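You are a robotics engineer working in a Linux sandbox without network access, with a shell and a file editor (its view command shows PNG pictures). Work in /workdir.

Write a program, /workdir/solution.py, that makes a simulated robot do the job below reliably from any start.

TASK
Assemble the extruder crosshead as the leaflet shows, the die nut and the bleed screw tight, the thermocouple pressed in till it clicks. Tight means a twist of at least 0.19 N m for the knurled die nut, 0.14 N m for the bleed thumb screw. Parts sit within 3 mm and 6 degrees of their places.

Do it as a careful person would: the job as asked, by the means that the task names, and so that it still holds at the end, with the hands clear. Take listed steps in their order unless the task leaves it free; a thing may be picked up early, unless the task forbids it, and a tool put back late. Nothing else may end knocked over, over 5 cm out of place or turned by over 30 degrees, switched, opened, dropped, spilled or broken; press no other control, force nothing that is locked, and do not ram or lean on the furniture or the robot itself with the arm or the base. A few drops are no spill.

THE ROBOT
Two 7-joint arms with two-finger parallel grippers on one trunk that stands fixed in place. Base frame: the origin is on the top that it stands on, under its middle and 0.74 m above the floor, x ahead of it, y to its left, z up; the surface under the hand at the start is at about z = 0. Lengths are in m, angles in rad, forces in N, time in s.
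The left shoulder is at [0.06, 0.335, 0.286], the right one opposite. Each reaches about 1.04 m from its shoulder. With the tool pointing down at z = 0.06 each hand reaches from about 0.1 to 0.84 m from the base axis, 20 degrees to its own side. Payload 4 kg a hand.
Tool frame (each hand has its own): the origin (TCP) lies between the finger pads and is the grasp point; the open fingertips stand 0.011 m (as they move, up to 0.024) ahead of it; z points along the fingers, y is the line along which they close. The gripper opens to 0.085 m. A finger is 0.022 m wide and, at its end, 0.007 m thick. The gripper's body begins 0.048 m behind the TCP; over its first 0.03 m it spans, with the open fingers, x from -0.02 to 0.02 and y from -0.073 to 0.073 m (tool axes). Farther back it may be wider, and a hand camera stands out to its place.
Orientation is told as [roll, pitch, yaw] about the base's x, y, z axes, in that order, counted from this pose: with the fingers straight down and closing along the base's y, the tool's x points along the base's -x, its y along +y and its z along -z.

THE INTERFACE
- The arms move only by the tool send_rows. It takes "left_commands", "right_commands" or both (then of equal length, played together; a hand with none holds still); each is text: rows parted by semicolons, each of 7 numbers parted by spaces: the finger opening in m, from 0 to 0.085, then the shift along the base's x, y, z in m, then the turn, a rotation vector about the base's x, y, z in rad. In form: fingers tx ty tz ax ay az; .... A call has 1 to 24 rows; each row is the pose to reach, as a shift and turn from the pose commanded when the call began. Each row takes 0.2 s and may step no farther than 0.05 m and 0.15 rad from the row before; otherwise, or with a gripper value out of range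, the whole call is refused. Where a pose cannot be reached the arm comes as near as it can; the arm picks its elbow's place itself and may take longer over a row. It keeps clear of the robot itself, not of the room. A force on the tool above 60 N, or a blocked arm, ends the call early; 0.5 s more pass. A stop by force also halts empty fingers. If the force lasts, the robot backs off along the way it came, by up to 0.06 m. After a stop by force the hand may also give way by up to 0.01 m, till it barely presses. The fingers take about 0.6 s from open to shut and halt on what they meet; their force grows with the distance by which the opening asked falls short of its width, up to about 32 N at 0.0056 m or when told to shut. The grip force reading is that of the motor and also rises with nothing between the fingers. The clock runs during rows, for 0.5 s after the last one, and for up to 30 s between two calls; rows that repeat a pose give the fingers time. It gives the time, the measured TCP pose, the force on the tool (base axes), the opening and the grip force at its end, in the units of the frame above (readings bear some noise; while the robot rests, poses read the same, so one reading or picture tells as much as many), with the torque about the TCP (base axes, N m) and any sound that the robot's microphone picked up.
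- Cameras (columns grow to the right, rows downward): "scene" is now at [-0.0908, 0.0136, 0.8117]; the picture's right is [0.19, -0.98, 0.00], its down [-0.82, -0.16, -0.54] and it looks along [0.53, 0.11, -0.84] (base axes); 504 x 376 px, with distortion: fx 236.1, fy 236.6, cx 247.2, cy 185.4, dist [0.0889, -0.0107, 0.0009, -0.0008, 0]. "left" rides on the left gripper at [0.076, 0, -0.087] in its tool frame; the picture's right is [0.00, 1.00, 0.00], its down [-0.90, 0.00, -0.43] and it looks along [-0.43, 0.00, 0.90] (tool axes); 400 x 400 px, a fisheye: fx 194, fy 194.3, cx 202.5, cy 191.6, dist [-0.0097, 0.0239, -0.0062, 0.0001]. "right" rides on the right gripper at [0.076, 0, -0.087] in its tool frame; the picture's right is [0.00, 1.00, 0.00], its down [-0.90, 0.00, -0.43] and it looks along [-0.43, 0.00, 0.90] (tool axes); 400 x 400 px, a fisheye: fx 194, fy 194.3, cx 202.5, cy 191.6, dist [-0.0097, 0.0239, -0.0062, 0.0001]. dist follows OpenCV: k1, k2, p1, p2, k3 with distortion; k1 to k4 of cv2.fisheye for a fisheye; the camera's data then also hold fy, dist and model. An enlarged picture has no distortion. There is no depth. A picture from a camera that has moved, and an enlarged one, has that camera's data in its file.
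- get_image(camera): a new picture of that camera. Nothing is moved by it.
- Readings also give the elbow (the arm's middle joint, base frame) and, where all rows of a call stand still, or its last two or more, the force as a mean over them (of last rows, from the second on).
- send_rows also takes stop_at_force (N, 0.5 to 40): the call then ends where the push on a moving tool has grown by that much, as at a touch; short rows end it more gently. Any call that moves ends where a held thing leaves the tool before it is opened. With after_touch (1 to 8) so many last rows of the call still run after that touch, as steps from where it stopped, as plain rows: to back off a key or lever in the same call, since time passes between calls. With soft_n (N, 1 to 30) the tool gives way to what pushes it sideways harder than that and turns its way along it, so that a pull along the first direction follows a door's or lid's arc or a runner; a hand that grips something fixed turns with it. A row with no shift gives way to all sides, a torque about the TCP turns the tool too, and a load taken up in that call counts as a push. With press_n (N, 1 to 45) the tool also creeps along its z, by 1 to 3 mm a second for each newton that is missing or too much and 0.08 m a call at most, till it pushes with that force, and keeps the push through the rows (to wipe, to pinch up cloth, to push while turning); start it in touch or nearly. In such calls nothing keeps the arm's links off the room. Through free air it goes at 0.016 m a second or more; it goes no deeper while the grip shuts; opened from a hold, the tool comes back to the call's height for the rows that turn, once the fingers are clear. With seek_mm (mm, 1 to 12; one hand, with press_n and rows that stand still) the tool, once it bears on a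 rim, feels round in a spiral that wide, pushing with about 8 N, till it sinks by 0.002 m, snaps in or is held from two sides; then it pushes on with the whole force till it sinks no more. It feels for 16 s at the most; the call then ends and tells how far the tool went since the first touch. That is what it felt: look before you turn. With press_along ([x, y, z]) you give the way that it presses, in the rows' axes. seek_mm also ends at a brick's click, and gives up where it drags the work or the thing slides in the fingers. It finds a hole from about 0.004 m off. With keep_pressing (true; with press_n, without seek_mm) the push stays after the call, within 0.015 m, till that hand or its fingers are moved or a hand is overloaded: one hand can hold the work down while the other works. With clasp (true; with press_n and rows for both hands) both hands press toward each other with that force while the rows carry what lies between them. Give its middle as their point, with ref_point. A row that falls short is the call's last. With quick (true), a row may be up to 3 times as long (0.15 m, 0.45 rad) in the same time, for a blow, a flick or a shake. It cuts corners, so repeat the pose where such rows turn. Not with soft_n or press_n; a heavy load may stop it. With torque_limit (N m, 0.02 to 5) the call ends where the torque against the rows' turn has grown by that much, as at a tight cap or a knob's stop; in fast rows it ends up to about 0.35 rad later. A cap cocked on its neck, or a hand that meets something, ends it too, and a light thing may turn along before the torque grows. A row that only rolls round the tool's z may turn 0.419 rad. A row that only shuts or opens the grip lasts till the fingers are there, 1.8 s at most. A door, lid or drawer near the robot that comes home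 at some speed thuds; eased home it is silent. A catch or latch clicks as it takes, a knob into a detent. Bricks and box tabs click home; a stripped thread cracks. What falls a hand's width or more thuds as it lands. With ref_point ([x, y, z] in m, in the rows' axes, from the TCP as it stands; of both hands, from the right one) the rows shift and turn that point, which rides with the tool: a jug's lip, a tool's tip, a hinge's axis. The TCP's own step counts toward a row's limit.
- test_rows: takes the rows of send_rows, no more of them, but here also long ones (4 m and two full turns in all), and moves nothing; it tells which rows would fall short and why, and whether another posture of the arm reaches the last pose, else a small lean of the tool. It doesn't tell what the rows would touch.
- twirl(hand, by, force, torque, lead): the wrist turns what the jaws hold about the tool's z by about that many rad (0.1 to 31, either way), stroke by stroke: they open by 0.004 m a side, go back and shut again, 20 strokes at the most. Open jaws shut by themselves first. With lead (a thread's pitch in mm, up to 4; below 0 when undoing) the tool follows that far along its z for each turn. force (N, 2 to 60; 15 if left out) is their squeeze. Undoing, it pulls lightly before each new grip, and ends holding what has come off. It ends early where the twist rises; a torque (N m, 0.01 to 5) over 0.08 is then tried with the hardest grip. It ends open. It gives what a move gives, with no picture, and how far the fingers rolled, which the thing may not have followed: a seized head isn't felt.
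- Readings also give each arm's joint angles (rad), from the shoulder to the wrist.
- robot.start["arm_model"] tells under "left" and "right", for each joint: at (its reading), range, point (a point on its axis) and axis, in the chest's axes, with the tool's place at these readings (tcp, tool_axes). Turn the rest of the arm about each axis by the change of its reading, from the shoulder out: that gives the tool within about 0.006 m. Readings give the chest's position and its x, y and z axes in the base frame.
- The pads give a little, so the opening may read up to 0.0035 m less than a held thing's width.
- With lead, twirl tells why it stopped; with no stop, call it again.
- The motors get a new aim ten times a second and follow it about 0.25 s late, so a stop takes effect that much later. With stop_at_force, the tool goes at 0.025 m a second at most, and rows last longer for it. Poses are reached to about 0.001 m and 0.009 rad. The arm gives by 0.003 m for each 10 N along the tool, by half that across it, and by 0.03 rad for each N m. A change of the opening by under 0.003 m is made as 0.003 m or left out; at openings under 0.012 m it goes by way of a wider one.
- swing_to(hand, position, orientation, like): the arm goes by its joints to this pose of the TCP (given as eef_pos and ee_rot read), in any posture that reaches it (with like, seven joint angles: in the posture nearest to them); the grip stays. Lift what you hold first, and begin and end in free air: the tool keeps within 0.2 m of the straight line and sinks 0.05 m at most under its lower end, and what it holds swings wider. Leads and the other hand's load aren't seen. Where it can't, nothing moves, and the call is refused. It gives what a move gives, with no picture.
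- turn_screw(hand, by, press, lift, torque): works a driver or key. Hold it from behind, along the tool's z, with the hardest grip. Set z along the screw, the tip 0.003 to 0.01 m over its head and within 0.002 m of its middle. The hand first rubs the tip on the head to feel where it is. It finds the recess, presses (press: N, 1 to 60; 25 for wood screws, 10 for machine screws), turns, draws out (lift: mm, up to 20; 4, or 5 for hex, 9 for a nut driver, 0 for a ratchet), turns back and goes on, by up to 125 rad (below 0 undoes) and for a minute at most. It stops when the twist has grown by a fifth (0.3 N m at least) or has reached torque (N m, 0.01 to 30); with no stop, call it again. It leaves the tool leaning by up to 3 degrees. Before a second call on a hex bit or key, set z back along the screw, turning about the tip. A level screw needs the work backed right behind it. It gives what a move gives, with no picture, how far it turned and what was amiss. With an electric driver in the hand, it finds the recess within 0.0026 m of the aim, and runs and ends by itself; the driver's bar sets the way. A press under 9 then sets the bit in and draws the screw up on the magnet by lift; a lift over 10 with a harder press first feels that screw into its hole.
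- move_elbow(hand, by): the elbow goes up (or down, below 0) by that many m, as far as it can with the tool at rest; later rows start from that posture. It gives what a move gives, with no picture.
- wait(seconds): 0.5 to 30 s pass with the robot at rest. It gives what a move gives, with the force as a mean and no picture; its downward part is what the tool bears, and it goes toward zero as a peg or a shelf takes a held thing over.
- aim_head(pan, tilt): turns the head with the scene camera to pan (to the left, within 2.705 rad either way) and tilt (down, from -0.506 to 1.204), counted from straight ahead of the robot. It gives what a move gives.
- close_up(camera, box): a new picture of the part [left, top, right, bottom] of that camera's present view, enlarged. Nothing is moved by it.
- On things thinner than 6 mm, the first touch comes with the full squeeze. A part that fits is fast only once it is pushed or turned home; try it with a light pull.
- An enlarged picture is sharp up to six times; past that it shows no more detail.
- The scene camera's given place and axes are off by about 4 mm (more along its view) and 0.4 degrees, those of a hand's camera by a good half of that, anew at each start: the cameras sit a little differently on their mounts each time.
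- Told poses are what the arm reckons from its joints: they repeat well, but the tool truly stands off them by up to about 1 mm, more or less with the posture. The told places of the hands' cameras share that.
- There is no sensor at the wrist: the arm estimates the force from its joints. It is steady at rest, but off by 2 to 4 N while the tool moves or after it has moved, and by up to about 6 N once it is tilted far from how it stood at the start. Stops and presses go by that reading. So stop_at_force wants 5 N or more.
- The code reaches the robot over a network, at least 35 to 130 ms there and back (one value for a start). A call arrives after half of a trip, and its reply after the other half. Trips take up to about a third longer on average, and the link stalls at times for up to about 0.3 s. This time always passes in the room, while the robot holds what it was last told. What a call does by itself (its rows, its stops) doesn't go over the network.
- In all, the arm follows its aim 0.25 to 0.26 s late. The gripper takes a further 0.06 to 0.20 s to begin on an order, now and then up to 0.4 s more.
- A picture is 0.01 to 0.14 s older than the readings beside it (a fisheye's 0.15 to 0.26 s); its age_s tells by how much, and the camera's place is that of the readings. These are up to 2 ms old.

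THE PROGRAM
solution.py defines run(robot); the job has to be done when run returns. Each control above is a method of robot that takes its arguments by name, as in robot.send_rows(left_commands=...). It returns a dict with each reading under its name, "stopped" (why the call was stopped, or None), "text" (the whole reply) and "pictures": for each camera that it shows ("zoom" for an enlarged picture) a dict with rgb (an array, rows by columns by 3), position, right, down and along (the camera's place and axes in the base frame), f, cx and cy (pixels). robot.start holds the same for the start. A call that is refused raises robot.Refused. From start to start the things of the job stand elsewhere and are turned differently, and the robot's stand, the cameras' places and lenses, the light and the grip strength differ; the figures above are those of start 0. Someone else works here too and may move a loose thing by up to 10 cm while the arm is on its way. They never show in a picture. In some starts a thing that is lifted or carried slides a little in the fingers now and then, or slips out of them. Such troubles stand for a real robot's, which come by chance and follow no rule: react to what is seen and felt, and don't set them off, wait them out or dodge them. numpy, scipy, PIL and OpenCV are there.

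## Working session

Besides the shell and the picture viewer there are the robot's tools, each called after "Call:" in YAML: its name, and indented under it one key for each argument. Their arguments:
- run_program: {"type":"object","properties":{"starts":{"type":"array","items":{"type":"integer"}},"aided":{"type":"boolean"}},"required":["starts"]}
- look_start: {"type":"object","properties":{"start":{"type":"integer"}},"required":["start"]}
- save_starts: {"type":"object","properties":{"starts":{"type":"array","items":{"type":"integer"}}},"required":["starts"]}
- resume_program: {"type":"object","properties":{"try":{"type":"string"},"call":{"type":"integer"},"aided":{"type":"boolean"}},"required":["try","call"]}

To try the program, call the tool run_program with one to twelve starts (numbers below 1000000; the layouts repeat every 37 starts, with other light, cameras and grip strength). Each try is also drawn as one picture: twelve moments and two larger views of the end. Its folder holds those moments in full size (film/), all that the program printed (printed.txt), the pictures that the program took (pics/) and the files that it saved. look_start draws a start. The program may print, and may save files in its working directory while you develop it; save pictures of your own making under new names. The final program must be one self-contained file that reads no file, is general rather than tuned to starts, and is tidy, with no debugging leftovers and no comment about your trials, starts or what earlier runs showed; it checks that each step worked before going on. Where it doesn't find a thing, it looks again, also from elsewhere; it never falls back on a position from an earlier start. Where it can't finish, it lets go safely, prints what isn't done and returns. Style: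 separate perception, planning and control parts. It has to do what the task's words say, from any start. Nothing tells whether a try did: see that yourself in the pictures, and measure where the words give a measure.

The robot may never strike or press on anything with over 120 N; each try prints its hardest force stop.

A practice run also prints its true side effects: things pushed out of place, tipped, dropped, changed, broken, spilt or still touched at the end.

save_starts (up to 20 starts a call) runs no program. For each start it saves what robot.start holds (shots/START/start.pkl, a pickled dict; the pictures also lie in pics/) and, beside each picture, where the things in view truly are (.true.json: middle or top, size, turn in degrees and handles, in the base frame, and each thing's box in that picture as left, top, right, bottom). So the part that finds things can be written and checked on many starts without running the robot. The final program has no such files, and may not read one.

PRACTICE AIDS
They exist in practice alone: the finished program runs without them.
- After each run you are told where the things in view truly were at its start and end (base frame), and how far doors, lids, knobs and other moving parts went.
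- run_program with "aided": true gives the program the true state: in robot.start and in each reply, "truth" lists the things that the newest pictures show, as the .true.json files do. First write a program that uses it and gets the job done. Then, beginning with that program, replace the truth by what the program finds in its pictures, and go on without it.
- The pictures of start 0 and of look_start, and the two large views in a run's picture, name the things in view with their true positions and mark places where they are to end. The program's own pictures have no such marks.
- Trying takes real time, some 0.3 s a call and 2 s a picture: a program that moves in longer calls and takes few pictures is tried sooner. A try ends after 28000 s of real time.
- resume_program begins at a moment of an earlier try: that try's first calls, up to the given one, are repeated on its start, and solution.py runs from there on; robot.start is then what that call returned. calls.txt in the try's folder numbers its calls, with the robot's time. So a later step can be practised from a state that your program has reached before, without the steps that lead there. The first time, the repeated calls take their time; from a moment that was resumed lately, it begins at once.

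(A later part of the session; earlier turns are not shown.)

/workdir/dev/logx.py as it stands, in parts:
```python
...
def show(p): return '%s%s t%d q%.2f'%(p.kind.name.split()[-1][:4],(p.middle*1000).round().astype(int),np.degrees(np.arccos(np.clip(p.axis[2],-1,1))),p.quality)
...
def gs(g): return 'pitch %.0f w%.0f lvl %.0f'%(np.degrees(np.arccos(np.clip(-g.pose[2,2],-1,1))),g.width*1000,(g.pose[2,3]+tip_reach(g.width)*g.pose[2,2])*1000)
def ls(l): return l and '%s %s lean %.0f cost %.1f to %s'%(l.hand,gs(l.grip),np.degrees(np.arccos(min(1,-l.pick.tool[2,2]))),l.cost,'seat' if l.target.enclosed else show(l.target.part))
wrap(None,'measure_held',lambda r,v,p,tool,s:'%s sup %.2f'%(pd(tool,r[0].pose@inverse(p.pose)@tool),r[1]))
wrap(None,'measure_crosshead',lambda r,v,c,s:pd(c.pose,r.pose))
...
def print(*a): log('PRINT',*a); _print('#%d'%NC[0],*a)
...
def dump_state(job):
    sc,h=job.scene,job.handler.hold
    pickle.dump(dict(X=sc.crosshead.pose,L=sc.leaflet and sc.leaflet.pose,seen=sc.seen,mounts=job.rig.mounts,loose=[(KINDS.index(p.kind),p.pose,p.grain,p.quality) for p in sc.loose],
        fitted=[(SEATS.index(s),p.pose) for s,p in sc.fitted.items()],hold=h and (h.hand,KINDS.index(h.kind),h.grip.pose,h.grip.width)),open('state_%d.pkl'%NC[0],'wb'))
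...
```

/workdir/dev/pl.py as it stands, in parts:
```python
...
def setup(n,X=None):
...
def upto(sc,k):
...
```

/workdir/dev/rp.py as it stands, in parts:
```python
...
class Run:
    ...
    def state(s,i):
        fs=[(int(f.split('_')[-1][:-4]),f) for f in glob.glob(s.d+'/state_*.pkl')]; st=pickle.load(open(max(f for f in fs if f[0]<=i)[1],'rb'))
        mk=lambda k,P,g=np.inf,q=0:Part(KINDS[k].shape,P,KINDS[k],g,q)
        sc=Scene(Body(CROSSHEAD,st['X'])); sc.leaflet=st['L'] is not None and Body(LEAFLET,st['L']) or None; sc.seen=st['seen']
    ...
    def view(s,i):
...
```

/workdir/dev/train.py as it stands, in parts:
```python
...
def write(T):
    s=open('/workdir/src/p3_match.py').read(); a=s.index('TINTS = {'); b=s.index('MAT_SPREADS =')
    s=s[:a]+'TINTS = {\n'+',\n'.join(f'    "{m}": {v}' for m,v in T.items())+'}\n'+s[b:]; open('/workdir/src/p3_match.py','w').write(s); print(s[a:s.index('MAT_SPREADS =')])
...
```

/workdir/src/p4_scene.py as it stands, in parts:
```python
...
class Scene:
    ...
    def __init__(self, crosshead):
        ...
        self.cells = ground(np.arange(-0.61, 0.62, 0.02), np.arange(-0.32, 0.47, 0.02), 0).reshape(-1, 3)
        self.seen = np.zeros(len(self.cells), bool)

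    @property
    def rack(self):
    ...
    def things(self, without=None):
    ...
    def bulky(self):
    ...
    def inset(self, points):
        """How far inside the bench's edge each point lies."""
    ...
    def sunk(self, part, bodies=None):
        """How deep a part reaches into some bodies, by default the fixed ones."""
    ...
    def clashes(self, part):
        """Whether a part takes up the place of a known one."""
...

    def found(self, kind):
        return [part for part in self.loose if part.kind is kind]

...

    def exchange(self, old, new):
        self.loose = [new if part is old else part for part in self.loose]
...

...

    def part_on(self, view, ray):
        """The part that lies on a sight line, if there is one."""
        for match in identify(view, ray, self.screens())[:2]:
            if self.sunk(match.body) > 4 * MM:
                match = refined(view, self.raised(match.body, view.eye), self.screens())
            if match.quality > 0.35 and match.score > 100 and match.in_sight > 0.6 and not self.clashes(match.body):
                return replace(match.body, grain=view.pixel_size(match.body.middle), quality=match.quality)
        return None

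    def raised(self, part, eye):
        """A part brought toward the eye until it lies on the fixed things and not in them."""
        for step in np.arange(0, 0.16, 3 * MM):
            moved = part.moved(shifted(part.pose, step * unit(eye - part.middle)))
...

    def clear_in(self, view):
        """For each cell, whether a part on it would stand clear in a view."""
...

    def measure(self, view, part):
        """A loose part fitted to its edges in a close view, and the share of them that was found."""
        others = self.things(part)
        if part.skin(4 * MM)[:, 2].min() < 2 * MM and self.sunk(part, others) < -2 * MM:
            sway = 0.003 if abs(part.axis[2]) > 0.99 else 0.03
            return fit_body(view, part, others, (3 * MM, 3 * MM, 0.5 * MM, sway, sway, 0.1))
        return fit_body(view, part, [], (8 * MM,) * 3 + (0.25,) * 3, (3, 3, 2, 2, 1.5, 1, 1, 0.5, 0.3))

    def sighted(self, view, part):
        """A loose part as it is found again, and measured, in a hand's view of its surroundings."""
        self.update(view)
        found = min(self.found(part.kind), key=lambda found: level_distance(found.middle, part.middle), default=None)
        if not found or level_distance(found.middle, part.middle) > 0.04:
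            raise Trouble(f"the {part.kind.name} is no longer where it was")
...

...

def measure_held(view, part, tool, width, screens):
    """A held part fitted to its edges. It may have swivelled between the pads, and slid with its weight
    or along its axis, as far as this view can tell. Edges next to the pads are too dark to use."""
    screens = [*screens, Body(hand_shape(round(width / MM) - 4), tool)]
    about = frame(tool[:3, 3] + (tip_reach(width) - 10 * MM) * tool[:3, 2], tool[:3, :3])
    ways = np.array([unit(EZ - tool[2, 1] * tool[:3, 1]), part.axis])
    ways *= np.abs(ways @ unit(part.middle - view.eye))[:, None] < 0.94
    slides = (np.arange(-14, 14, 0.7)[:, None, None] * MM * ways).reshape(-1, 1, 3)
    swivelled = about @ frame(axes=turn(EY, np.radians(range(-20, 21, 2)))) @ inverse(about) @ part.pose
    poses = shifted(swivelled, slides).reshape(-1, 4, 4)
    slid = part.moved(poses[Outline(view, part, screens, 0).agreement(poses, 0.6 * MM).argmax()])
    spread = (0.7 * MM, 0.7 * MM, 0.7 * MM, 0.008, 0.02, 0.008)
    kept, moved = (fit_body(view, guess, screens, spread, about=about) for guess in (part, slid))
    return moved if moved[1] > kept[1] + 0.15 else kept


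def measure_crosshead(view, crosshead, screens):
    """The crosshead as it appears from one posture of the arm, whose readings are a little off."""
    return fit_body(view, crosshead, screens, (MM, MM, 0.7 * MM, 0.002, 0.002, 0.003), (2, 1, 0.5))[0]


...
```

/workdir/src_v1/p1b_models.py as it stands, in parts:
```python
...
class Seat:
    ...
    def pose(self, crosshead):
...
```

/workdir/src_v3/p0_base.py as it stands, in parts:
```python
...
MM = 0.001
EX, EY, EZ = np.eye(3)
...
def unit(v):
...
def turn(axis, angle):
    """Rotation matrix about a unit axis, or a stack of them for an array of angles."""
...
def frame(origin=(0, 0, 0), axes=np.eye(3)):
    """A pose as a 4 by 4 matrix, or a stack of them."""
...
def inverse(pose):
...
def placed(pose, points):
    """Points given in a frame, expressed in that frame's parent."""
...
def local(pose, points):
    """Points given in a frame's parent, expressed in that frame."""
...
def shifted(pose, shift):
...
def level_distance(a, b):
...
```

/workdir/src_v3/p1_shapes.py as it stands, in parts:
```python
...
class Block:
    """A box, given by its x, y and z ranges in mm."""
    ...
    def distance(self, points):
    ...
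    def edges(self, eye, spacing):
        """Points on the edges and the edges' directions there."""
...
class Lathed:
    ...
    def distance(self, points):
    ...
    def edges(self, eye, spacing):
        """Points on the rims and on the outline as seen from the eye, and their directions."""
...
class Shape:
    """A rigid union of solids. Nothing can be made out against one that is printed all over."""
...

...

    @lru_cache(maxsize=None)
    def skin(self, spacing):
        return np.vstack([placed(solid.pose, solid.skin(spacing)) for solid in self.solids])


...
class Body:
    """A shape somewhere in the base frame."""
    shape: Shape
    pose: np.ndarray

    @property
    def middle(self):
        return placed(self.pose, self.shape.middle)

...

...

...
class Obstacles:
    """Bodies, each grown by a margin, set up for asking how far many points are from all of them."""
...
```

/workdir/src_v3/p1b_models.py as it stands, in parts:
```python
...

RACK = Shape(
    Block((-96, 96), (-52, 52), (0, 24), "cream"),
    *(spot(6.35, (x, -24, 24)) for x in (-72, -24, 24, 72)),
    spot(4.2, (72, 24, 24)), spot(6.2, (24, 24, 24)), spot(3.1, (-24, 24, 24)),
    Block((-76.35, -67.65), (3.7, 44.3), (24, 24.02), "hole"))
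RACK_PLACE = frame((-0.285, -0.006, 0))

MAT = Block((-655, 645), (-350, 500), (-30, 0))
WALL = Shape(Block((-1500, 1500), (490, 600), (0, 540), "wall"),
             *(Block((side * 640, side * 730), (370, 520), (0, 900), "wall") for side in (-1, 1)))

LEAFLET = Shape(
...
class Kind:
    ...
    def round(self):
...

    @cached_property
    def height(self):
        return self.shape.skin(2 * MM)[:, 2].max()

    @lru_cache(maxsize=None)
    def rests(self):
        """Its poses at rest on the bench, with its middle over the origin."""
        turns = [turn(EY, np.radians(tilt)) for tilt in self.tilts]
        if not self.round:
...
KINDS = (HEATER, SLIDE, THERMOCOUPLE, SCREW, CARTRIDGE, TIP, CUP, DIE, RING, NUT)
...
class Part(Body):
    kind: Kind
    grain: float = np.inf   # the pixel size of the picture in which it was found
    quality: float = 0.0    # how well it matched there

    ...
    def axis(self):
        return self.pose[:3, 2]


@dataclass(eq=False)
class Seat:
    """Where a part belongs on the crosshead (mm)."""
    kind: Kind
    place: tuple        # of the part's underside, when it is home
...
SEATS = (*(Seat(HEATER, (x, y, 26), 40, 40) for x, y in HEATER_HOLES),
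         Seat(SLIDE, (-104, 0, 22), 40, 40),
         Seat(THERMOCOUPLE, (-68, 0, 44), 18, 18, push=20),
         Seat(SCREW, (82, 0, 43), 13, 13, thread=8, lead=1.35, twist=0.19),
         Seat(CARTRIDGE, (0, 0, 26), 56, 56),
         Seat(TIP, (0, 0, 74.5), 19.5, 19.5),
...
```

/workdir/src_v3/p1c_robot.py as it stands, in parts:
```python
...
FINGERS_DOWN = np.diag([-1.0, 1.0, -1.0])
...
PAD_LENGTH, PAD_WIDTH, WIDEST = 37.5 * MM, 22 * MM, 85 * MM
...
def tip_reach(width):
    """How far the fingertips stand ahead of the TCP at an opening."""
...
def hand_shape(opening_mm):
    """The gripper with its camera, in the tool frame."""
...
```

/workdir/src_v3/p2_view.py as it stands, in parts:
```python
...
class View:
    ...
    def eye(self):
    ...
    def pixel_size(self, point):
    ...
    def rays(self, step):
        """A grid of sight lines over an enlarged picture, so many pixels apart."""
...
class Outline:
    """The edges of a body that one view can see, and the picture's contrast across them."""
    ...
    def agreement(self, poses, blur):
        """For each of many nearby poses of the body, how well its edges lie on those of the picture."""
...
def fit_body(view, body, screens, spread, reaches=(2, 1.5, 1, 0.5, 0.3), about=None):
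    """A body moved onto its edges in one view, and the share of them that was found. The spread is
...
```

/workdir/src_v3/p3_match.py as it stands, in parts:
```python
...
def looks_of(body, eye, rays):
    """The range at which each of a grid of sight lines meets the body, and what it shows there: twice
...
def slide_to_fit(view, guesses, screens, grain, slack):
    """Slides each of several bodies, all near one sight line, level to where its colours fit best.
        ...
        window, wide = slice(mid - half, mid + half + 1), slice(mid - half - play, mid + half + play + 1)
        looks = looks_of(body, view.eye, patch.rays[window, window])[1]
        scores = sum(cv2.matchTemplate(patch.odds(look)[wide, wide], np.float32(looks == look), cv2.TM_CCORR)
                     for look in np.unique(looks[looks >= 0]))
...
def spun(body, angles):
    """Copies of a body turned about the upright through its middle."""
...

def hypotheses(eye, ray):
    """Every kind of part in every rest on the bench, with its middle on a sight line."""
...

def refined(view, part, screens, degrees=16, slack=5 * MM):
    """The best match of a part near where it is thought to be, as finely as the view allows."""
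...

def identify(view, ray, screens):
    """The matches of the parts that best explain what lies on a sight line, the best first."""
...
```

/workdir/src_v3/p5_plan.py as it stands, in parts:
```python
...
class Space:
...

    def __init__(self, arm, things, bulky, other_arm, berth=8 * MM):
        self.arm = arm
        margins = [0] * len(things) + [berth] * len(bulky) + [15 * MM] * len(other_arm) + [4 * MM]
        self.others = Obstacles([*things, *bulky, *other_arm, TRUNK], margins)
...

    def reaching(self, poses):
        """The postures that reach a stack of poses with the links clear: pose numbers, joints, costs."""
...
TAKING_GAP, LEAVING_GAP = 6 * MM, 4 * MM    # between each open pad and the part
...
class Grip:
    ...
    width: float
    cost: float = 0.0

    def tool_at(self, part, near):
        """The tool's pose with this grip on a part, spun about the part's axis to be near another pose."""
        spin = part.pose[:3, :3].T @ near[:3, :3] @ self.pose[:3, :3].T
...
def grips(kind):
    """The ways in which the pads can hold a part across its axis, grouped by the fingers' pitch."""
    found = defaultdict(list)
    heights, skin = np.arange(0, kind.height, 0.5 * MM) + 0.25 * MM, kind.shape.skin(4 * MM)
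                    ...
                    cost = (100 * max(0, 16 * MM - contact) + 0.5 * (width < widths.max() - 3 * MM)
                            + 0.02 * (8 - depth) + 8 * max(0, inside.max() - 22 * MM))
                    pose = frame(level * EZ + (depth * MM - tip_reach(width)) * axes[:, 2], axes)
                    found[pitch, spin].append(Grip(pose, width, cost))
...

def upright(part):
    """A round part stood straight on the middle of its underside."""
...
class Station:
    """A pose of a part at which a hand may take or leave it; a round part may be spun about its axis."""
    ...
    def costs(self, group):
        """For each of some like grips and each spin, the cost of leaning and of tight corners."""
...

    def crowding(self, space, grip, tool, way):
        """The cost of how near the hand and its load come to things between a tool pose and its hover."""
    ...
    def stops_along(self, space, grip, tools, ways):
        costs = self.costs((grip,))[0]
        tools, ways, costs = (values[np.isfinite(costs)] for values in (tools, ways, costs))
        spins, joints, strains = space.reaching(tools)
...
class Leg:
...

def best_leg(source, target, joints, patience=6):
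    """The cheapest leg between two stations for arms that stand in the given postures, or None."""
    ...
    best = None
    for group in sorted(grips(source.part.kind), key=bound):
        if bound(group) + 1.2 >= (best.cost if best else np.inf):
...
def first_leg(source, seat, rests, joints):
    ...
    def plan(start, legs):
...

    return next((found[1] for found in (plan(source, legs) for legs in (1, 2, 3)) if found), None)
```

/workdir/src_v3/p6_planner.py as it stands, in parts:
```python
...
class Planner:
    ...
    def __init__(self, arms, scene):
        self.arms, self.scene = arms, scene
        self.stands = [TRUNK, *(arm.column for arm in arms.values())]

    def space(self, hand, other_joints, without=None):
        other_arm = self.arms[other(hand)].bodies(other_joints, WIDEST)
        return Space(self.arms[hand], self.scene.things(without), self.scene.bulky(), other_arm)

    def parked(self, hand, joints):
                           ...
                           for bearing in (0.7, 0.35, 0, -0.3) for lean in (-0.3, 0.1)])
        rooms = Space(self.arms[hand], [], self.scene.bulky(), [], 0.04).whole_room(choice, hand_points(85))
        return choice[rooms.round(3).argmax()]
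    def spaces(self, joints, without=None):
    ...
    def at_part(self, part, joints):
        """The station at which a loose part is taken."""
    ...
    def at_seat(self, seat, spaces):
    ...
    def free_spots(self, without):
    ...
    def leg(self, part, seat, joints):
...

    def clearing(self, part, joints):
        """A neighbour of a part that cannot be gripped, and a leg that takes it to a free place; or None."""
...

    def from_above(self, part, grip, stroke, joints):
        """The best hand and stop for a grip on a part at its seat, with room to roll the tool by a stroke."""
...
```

```bash
cd /workdir && python3 - <<'E'
def sub(p,a,b,n=1):
    s=open(p).read(); assert s.count(a)>=1,(p,a); open(p,'w').write(s.replace(a,b,n))
def between(p,a,b,new):
    s=open(p).read(); i=s.index(a); j=s.index(b,i) if b else len(s); open(p,'w').write(s[:i]+new+s[j:])
P1='src/p1_shapes.py'; M='src/p1b_models.py'; P3='src/p3_match.py'; P4='src/p4_scene.py'; P5='src/p5_plan.py'; P6='src/p6_planner.py'
sub(P1,'''    shape: Shape
    pose: np.ndarray

''','''    shape: Shape
    pose: np.ndarray
    floor = 0.0     # the height of the surface on or in which it stands

''')
sub(M,'''RACK = Shape(
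    Block((-96, 96), (-52, 52), (0, 24), "cream"),
    *(spot(6.35, (x, -24, 24)) for x in (-72, -24, 24, 72)),
    spot(4.2, (72, 24, 24)), spot(6.2, (24, 24, 24)), spot(3.1, (-24, 24, 24)),
''','''RACK_HOLES = [*((x, -24, 6.35) for x in (-72, -24, 24, 72)), (72, 24, 4.2), (24, 24, 6.2), (-24, 24, 3.1)]
RACK = Shape(
    Block((-96, 96), (-52, 52), (0, 24), "cream"),
    *(spot(radius, (x, y, 24)) for x, y, radius in RACK_HOLES),
''')
sub(M,'''RACK_PLACE = frame((-0.285, -0.006, 0))
''','''RACK_PLACE = frame((-0.285, -0.006, 0))

# The heights at which a loose part may rest: that of its underside, and that of the surface round it.
LOW_LEVELS = ((0, 0), (8.3, 8.3), (24, 24), (6, 24))
HIGH_LEVELS = ((56, 56), (62, 62), (66, 66))
''')
sub(M,'''    @lru_cache(maxsize=None)
    def rests(self):''','''    @cached_property
    def foot(self):
        """The radius of its lower end."""
        points = self.shape.skin(2 * MM)
        return np.linalg.norm(points[points[:, 2] < 10 * MM, :2], axis=1).max()

    @lru_cache(maxsize=None)
    def rests(self):''')
sub(M,'''    kind: Kind
    grain: float = np.inf ''','''    kind: Kind
    floor: float = 0.0
    grain: float = np.inf ''')
sub(M,'''        return self.pose[:3, 2]

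''','''        return self.pose[:3, 2]

    @property
    def lowest(self):
        return self.skin(2 * MM)[:, 2].min()

''')
sub(P3,'''        looks = looks_of(body, view.eye, patch.rays[window, window])[1]
''','''        ranges, looks = looks_of(body, view.eye, patch.rays[window, window])
        if body.floor:
            looks[view.eye[2] + ranges * patch.rays[window, window, 2] < body.floor] = -1
''')
between(P3,'def hypotheses','def refined','''def hypotheses(eye, ray, underside, floor):
    """Every kind of part in every rest at one level, with its middle on a sight line."""
    for kind in KINDS:
        for rest in kind.rests():
            part = Part(kind.shape, shifted(rest, underside * EZ), kind, floor)
            if underside == floor or (part.axis[2] > 0.99 and kind.foot < 6.5 * MM):
                part = part.moved(shifted(part.pose, eye + ray * (part.middle[2] - eye[2]) / ray[2] - part.middle))
                yield from spun(part, np.radians(range(0, 360 if abs(part.axis[2]) < 0.99 else 1 if kind.round else 180,
                                                       30)))


''')
between(P3,'def identify',None,'''def identify(view, levels, screens, plausible):
    """The matches that best explain one place in a view, out of lists of guesses by level; the best first."""
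    best = {}
    for guesses in filter(None, levels):
        for match in slide_to_fit(view, guesses, screens, 2 * MM, 0.03):
            key = match.body.kind, round(match.body.axis[2], 2), round(match.body.pose[2, 3], 3)
            if key not in best and match.score > 30 and plausible(match.body):
                best[key] = match
    matches = sorted(best.values(), key=lambda match: -match.score)
    return sorted((refined(view, match.body, screens) for match in matches[:6] if match.score > matches[0].score / 2),
                  key=lambda match: -match.score)
''')
sub(P4,'''        self.seen = np.zeros(len(self.cells), bool)
''','''        self.seen, self.levels = np.zeros(len(self.cells), bool), LOW_LEVELS
''')
between(P4,'    def found(self','    def exchange','''    def supports(self, part, slack):
        """Whether there is something to bear a part, or a hole to stand in, within some distance."""
        if part.lowest < part.floor - MM:
            holes = placed(self.rack.pose, np.array(RACK_HOLES) * MM)
            return min(level_distance(hole, part.middle) for hole in holes) < slack + 6 * MM
        under = np.array([(*part.middle[:2], part.floor - MM)])
        return not part.floor or Obstacles([self.crosshead, self.rack]).distance(under, slack)[0] < slack

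    def plausible(self, part):
        """Whether a part could rest where it is."""
        return self.supports(part, 3 * MM) and (part.lowest < part.floor - MM or self.sunk(part) < 7 * MM)

    def found(self, kind):
        """The loose parts that are the likeliest to be of a kind."""
        parts = sorted((part for part in self.loose if part.kind is kind), key=lambda part: -part.quality)
        return parts[:kind.count - [seat.kind for seat in self.fitted].count(kind)]

    def surplus(self, kind):
        """How many more parts of a kind seem to be there than the job has."""
        return [thing.kind for thing in (*self.loose, *self.fitted)].count(kind) - kind.count

    def missing(self):
        return [kind for kind in KINDS if self.surplus(kind) < 0]

    def forget_doubtful(self):
        """Forgets the parts among which one must be mistaken."""
        self.loose = [part for part in self.loose if self.surplus(part.kind) <= 0]

''')
between(P4,'    def part_on','    def clear_in','''    def part_on(self, view, ray):
        """The part that lies on a sight line, if there is one; a kind that is missing is the likelier."""
        levels = [[part for part in hypotheses(view.eye, ray, *np.array(level) * MM) if self.supports(part, 0.02)]
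                  for level in self.levels]
        matches = identify(view, levels, self.screens(), self.plausible)
        matches.sort(key=lambda match: -match.score * (1 if self.surplus(match.body.kind) < 0 else 0.75))
        for match in matches[:2]:
            if match.quality > 0.35 and match.score > 100 and match.in_sight > 0.6 and not self.clashes(match.body):
                return replace(match.body, grain=view.pixel_size(match.body.middle), quality=match.quality)
        return None

''')
between(P4,'    def measure(self','    def sighted','''    def measure(self, view, part):
        """A loose part fitted to its edges in a close view, and the share of them that was found."""
        others, sway = self.things(part), 0.003 if abs(part.axis[2]) > 0.999 else 0.03
        fits = [fit_body(view, guess, others, (3 * MM, 3 * MM, 0.5 * MM, sway, sway, 0.1))
                for guess in (part, refined(view, part, others, 12, 8 * MM).body)]
        resting = max(fits, key=lambda fit: fit[1])
        if self.sunk(part, others) < -2 * MM:
            return resting
        leaning = fit_body(view, resting[0], others, (3 * MM,) * 3 + (0.25,) * 3, (3, 3, 2, 2, 1.5, 1, 1, 0.5, 0.3))
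        return leaning if leaning[1] > resting[1] + 0.12 else resting

''')
sub(P4,'''        found = min(self.found(part.kind), key=lambda found: level_distance(found.middle, part.middle), default=None)
''','''        found = min((found for found in self.loose if found.kind is part.kind), default=None,
                    key=lambda found: level_distance(found.middle, part.middle))
''')
between(P4,'def measure_held','def measure_crosshead','''def measure_held(view, part, tool, width, screens):
    """A held part fitted to its edges. It may have swivelled between the pads, and slid with its weight
    or along its axis, as far as this view can tell. Edges next to the pads are too dark to use."""
    screens = [*screens, Body(hand_shape(round(width / MM) - 4), tool)]
    about = frame(tool[:3, 3] + (tip_reach(width) - 10 * MM) * tool[:3, 2], tool[:3, :3])
    spread = (0.7 * MM, 0.7 * MM, 0.7 * MM, 0.008, 0.02, 0.008)
    kept = fit_body(view, part, screens, spread, about=about)
    ways = np.array([part.axis, unit(EZ - tool[2, 1] * tool[:3, 1])])
    telling = np.abs(ways @ unit(part.middle - view.eye)) < 0.95
    if not telling[0]:
        return kept
    slides = (np.arange(-14, 14, 0.7)[:, None, None] * MM * ways[telling]).reshape(-1, 1, 3)
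    swivelled = about @ frame(axes=turn(EY, np.radians(range(-20, 21, 2)))) @ inverse(about) @ part.pose
    poses = shifted(swivelled, slides).reshape(-1, 4, 4)
    slid = part.moved(poses[Outline(view, part, screens, 0).agreement(poses, 0.6 * MM).argmax()])
    moved = fit_body(view, slid, screens, spread, about=about)
    return moved if moved[1] > kept[1] + 0.15 else kept


''')
# ---- planning
sub(P5,'''    def __init__(self, arm, things, bulky, other_arm, berth=8 * MM):
        self.arm = arm
''','''    def __init__(self, arm, things, bulky, other_arm, shunned=(), berth=8 * MM):
        self.arm, self.shunned = arm, shunned
''')
sub(P5,'''    def reaching(self, poses):''','''    def mishaps(self, tools):
        """For each tool pose, how often something has gone wrong near it."""
        return sum((np.linalg.norm(tools[:, :3, 3] - pose[:3, 3], axis=1) < 0.03)
                   & (np.abs(tools[:, :3, :3] - pose[:3, :3]).max((1, 2)) < 0.35) for pose in self.shunned)

    def reaching(self, poses):''')
sub(P5,'''    cost: float = 0.0

    def tool_at''','''    cost: float = 0.0
    rough: bool = False     # the part may turn as the pads shut

    def tool_at''')
sub(P5,'''                            + 0.02 * (8 - depth) + 8 * max(0, inside.max() - 22 * MM))
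''','''                            + 0.02 * (8 - depth) + 8 * max(0, inside.max() - 22 * MM) + 0.6 * (pitch in (30, 45)))
''')
sub(P5,'''    """The ways in which the pads can hold a part across its axis, grouped by the fingers' pitch."""''',
'''    """The ways in which the pads can hold a part across its axis, grouped by the fingers' pitch.
    At some pitches the hand's camera sees the part only end on, which counts against them."""''')
sub(P5,'''def upright(part):''','''def pinches(part):
    """Rough grips for moving a part as it lies: the pads shut level, end to end or askew."""
    groups, skin = [], part.skin(3 * MM)
    heading, top = np.arctan2(part.axis[1], part.axis[0]), skin[:, 2].max()
    for skew, side, lean in product((90, 0, 25, -25, 45, -45), (0, 180), np.radians((0, 20, -20, 35, -35, 50, -50))):
        level = turn(EZ, heading + np.radians(skew + side))
        axes, group = level @ turn(EY, lean) @ FINGERS_DOWN, []
        height = max(part.lowest + 2.5 * MM, top - 25 * MM) + PAD_WIDTH / 2 * abs(np.sin(lean))
        for aside in np.array([0, 4, -4, 8, -8, 14, -14]) * MM:
            tips = np.r_[part.middle[:2], height] + aside * level[:, 0]
            x, y, z = ((skin - tips) @ axes).T
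            touched, swept = ((np.abs(x) < PAD_WIDTH / 2 + margin) & (z < margin) for margin in (-2 * MM, 3 * MM))
            width = np.ptp(y[swept]) if touched.any() else np.inf
            if width < WIDEST - 8 * MM and np.ptp(y[touched]) > (width - 2 * MM if skew == 90 else width / 2):
                reach = tip_reach(width if skew == 90 else 0)
                tool = frame(tips + axes @ (0, y[swept].max() - width / 2, -reach), axes)
                group.append(Grip(inverse(part.pose) @ tool, width, 1 + 0.01 * (abs(skew) % 90) + 40 * abs(aside), True))
        groups += [tuple(group)] * bool(group)
    return tuple(groups)


def upright(part):''')
sub(P5,'''        costs = self.costs((grip,))[0]
''','''        costs = self.costs((grip,))[0] + 2.5 * space.mishaps(tools)
''')
sub(P5,'''def best_leg(source, target, joints, patience=6):''','''def best_leg(source, target, joints, patience=6, more_grips=()):''')
sub(P5,'sorted(grips(source.part.kind), key=bound)','sorted(grips(source.part.kind) + more_grips, key=bound)')
sub(P5,'''    return next((found[1] for found in (plan(source, legs) for legs in (1, 2, 3)) if found), None)''',
'''    if plan(source, 1) or (source.usable(joints) and seat.usable(joints)):
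        return next((found[1] for found in (plan(source, legs) for legs in (1, 2, 3)) if found), None)
    return None''')
sub(P5,'''    def crowding(self''','''    def usable(self, joints, more_grips=()):
        """Whether some hand can get at the part here."""
        return bool(best_leg(self, self, joints, more_grips=more_grips))

    def crowding(self''')
sub(P6,'''        self.arms, self.scene = arms, scene
''','''        self.arms, self.scene = arms, scene
        self.shunned = []   # the tool poses at which something went wrong
''')
sub(P6,'self.scene.bulky(), other_arm)','self.scene.bulky(), other_arm, self.shunned)')
sub(P6,'self.scene.bulky(), [], 0.04)','self.scene.bulky(), [], berth=0.04)')
between(P6,'    def clearing','    def from_above','''    def shifting(self, part, joints):
        """A leg that takes a part to a free place as it lies, if need be with a rough grip; or None."""
        source, rough = self.at_part(part, joints), pinches(part)
        if not source.usable(joints, rough):
            return None
        rest = shifted(part.pose, -np.r_[part.middle[:2], part.lowest])
        places = (replace(part, pose=frame(spot, turn(EZ, yaw)) @ rest, floor=0.0)
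                  for spot in self.free_spots(None) for yaw in np.radians(range(0, 360, 45)))
        legs = (best_leg(source, Station(place, source.spaces, TAKING_GAP), joints, 3, rough) for place in places)
        return min(islice(filter(None, legs), 6), key=lambda leg: leg.cost, default=None)

    def clearing(self, part, seat, joints):
        """For a part that has no way to its seat: it or a part in its way, and a leg to a free place; or None."""
        station = self.at_seat(seat, self.spaces(joints, part))
        crowded = (part if station.usable(joints) else station.part).middle
        for near in sorted(self.scene.loose, key=lambda near: level_distance(near.middle, crowded)):
            if level_distance(near.middle, crowded) < 0.13 and (leg := self.shifting(near, joints)):
                return near, leg
        return None

''')
E
cd dev; sed -i 's/Part(KINDS\[k\].shape,P,KINDS\[k\],g,q)/Part(KINDS[k].shape,P,KINDS[k],f,g,q)/; s/lambda k,P,g=np.inf,q=0:/lambda k,P,g=np.inf,q=0,f=0.:/' rp.py; sed -i 's/p.pose,p.grain,p.quality)/p.pose,p.grain,p.quality,p.floor)/; s/lambda r,v,p,tool,s:/lambda r,v,p,tool,w,s:/' logx.py
cat > t25.py <<'E'
from rp import *
# random cramped placements: is there a way?
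from collections import Counter
rng=np.random.default_rng(int(sys.argv[1])); C=Counter()
def ls(l): return l and '%s %s %s lean %.0f cost %.1f'%(l.hand[0],gs(l.grip),'ROUGH' if l.grip.rough else '',np.degrees(np.arccos(min(1,-l.pick.tool[2,2]))),l.cost)
for it in range(int(sys.argv[2])):
    n=int(rng.integers(37)); sc,pl,J=setup(n); k=int(rng.integers(len(SEATS))); upto(sc,k); seat=SEATS[k]; f=sc.found(seat.kind)
    if not f: continue
    old=f[0]; sc.loose.remove(old); rests=seat.kind.rests(); mode=sys.argv[3]
    for _ in range(3000):
        rest=rests[rng.integers(len(rests))]; at=old.middle*(1,1,0)+np.r_[rng.uniform(-.1,.1,2),0]
        if mode=='near': at=placed(sc.crosshead.pose,(rng.uniform(-.43,.16),rng.uniform(-.11,.11),0))
        p=Part(seat.kind.shape,frame(at,turn(EZ,rng.uniform(0,6.3)))@rest,seat.kind,quality=1.)
        g=-sc.sunk(p,sc.things()+sc.bulky()+pl.stands)
        if g>0.0003 and sc.inset(at)>0.04 and (mode!='near' or g<0.008): break
    sc.loose.append(p); t=time.process_time(); leg=pl.leg(p,seat,J); res='leg'
    if not leg:
        c=pl.clearing(p,seat,J); res='none' if not c else 'self' if c[0] is p else 'other'
        print(n,res,show(p),'X',(local(sc.crosshead.pose,p.middle)*1000).round(),(p.axis@sc.crosshead.pose[:3,:3]).round(1),'gap %.0f'%(g*1000),c and ls(c[1]),'%.1fs'%(time.process_time()-t),flush=True)
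    C[res]+=1
print(C)
E
export OMP_NUM_THREADS=1 OPENBLAS_NUM_THREADS=1; (timeout 560 python3 t25.py 1 90 near > /tmp/a.txt 2>&1 &) ; timeout 560 python3 t25.py 2 150 any > /tmp/b.txt 2>&1; sleep 15; cat /tmp/a.txt /tmp/b.txt
```

```text
21 self heat[694  88   8] t87 q1.00 X [-146.  -39.    8.] [-0.2  1.   0.1] gap 1 l p-85 w66 tip(2,33) c1.00 ROUGH lean 5 cost 3.3 1.4s
6 self heat[104 374  33] t0 q1.00 X [-275. -107.   33.] [0. 0. 1.] gap 6 l p-16 w17 tip(2,49) c1.16 ROUGH lean 50 cost 4.8 21.3s
9 other heat[149 272   8] t87 q1.00 X [-430. -103.    8.] [-0.4  0.9  0.1] gap 5 r p-15 w26 tip(2,13) c0.30  lean 15 cost 2.5 6.9s
36 self tip[177 -63   8] t88 q1.00 X [-153.  -29.    8.] [-0.6 -0.8  0. ] gap 1 r p-77 w33 tip(1,22) c1.61 ROUGH lean 20 cost 3.6 2.8s
3 self ring[161 348  18] t90 q1.00 X [-155.  -41.   18.] [ 0.3 -1.   0. ] gap 4 l p-90 w9 tip(1,4) c1.16 ROUGH lean 55 cost 4.8 2.5s
18 self ring[165 247  18] t90 q1.00 X [-258.  -83.   18.] [-0.9 -0.4  0. ] gap 7 r p-90 w9 tip(-1,5) c1.00 ROUGH lean 20 cost 3.2 8.5s
21 other heat[759 123   8] t87 q1.00 X [-212.  -73.    8.] [1.  0.  0.1] gap 5 l p15 w26 tip(-2,13) c0.30  lean 15 cost 2.0 1.1s
7 self ring[707  60  18] t90 q1.00 X [-165.   -7.   18.] [-0. -1.  0.] gap 6 l p90 w9 tip(-1,5) c1.16 ROUGH lean 5 cost 3.1 2.0s
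Counter({'leg': 82, 'self': 6, 'other': 2})
25 self ther[890 -90   8] t92 q1.00 X [-347.  144.    8.] [-0.1  1.  -0.1] gap 10 r p-92 w52 tip(-1,26) c1.00 ROUGH lean 35 cost 3.2 2.2s
4 self ther[ 833 -190    8] t92 q1.00 X [-293.  236.    8.] [-0.4 -0.9 -0.1] gap 10 r p-92 w52 tip(-1,26) c1.00 ROUGH lean 25 cost 2.7 12.6s
7 self heat[693  47  33] t0 q1.00 X [-150.    6.   33.] [0. 0. 1.] gap 2 l p-0 w17 tip(3,41) c1.16 ROUGH lean 0 cost 3.7 4.3s
33 self tip[439 344   8] t88 q1.00 X [-160.  -28.    8.] [ 0.8 -0.7  0. ] gap 8 l p-100 w33 tip(1,19) c1.45 ROUGH lean 20 cost 4.1 1.2s
Counter({'leg': 144, 'self': 4})
```

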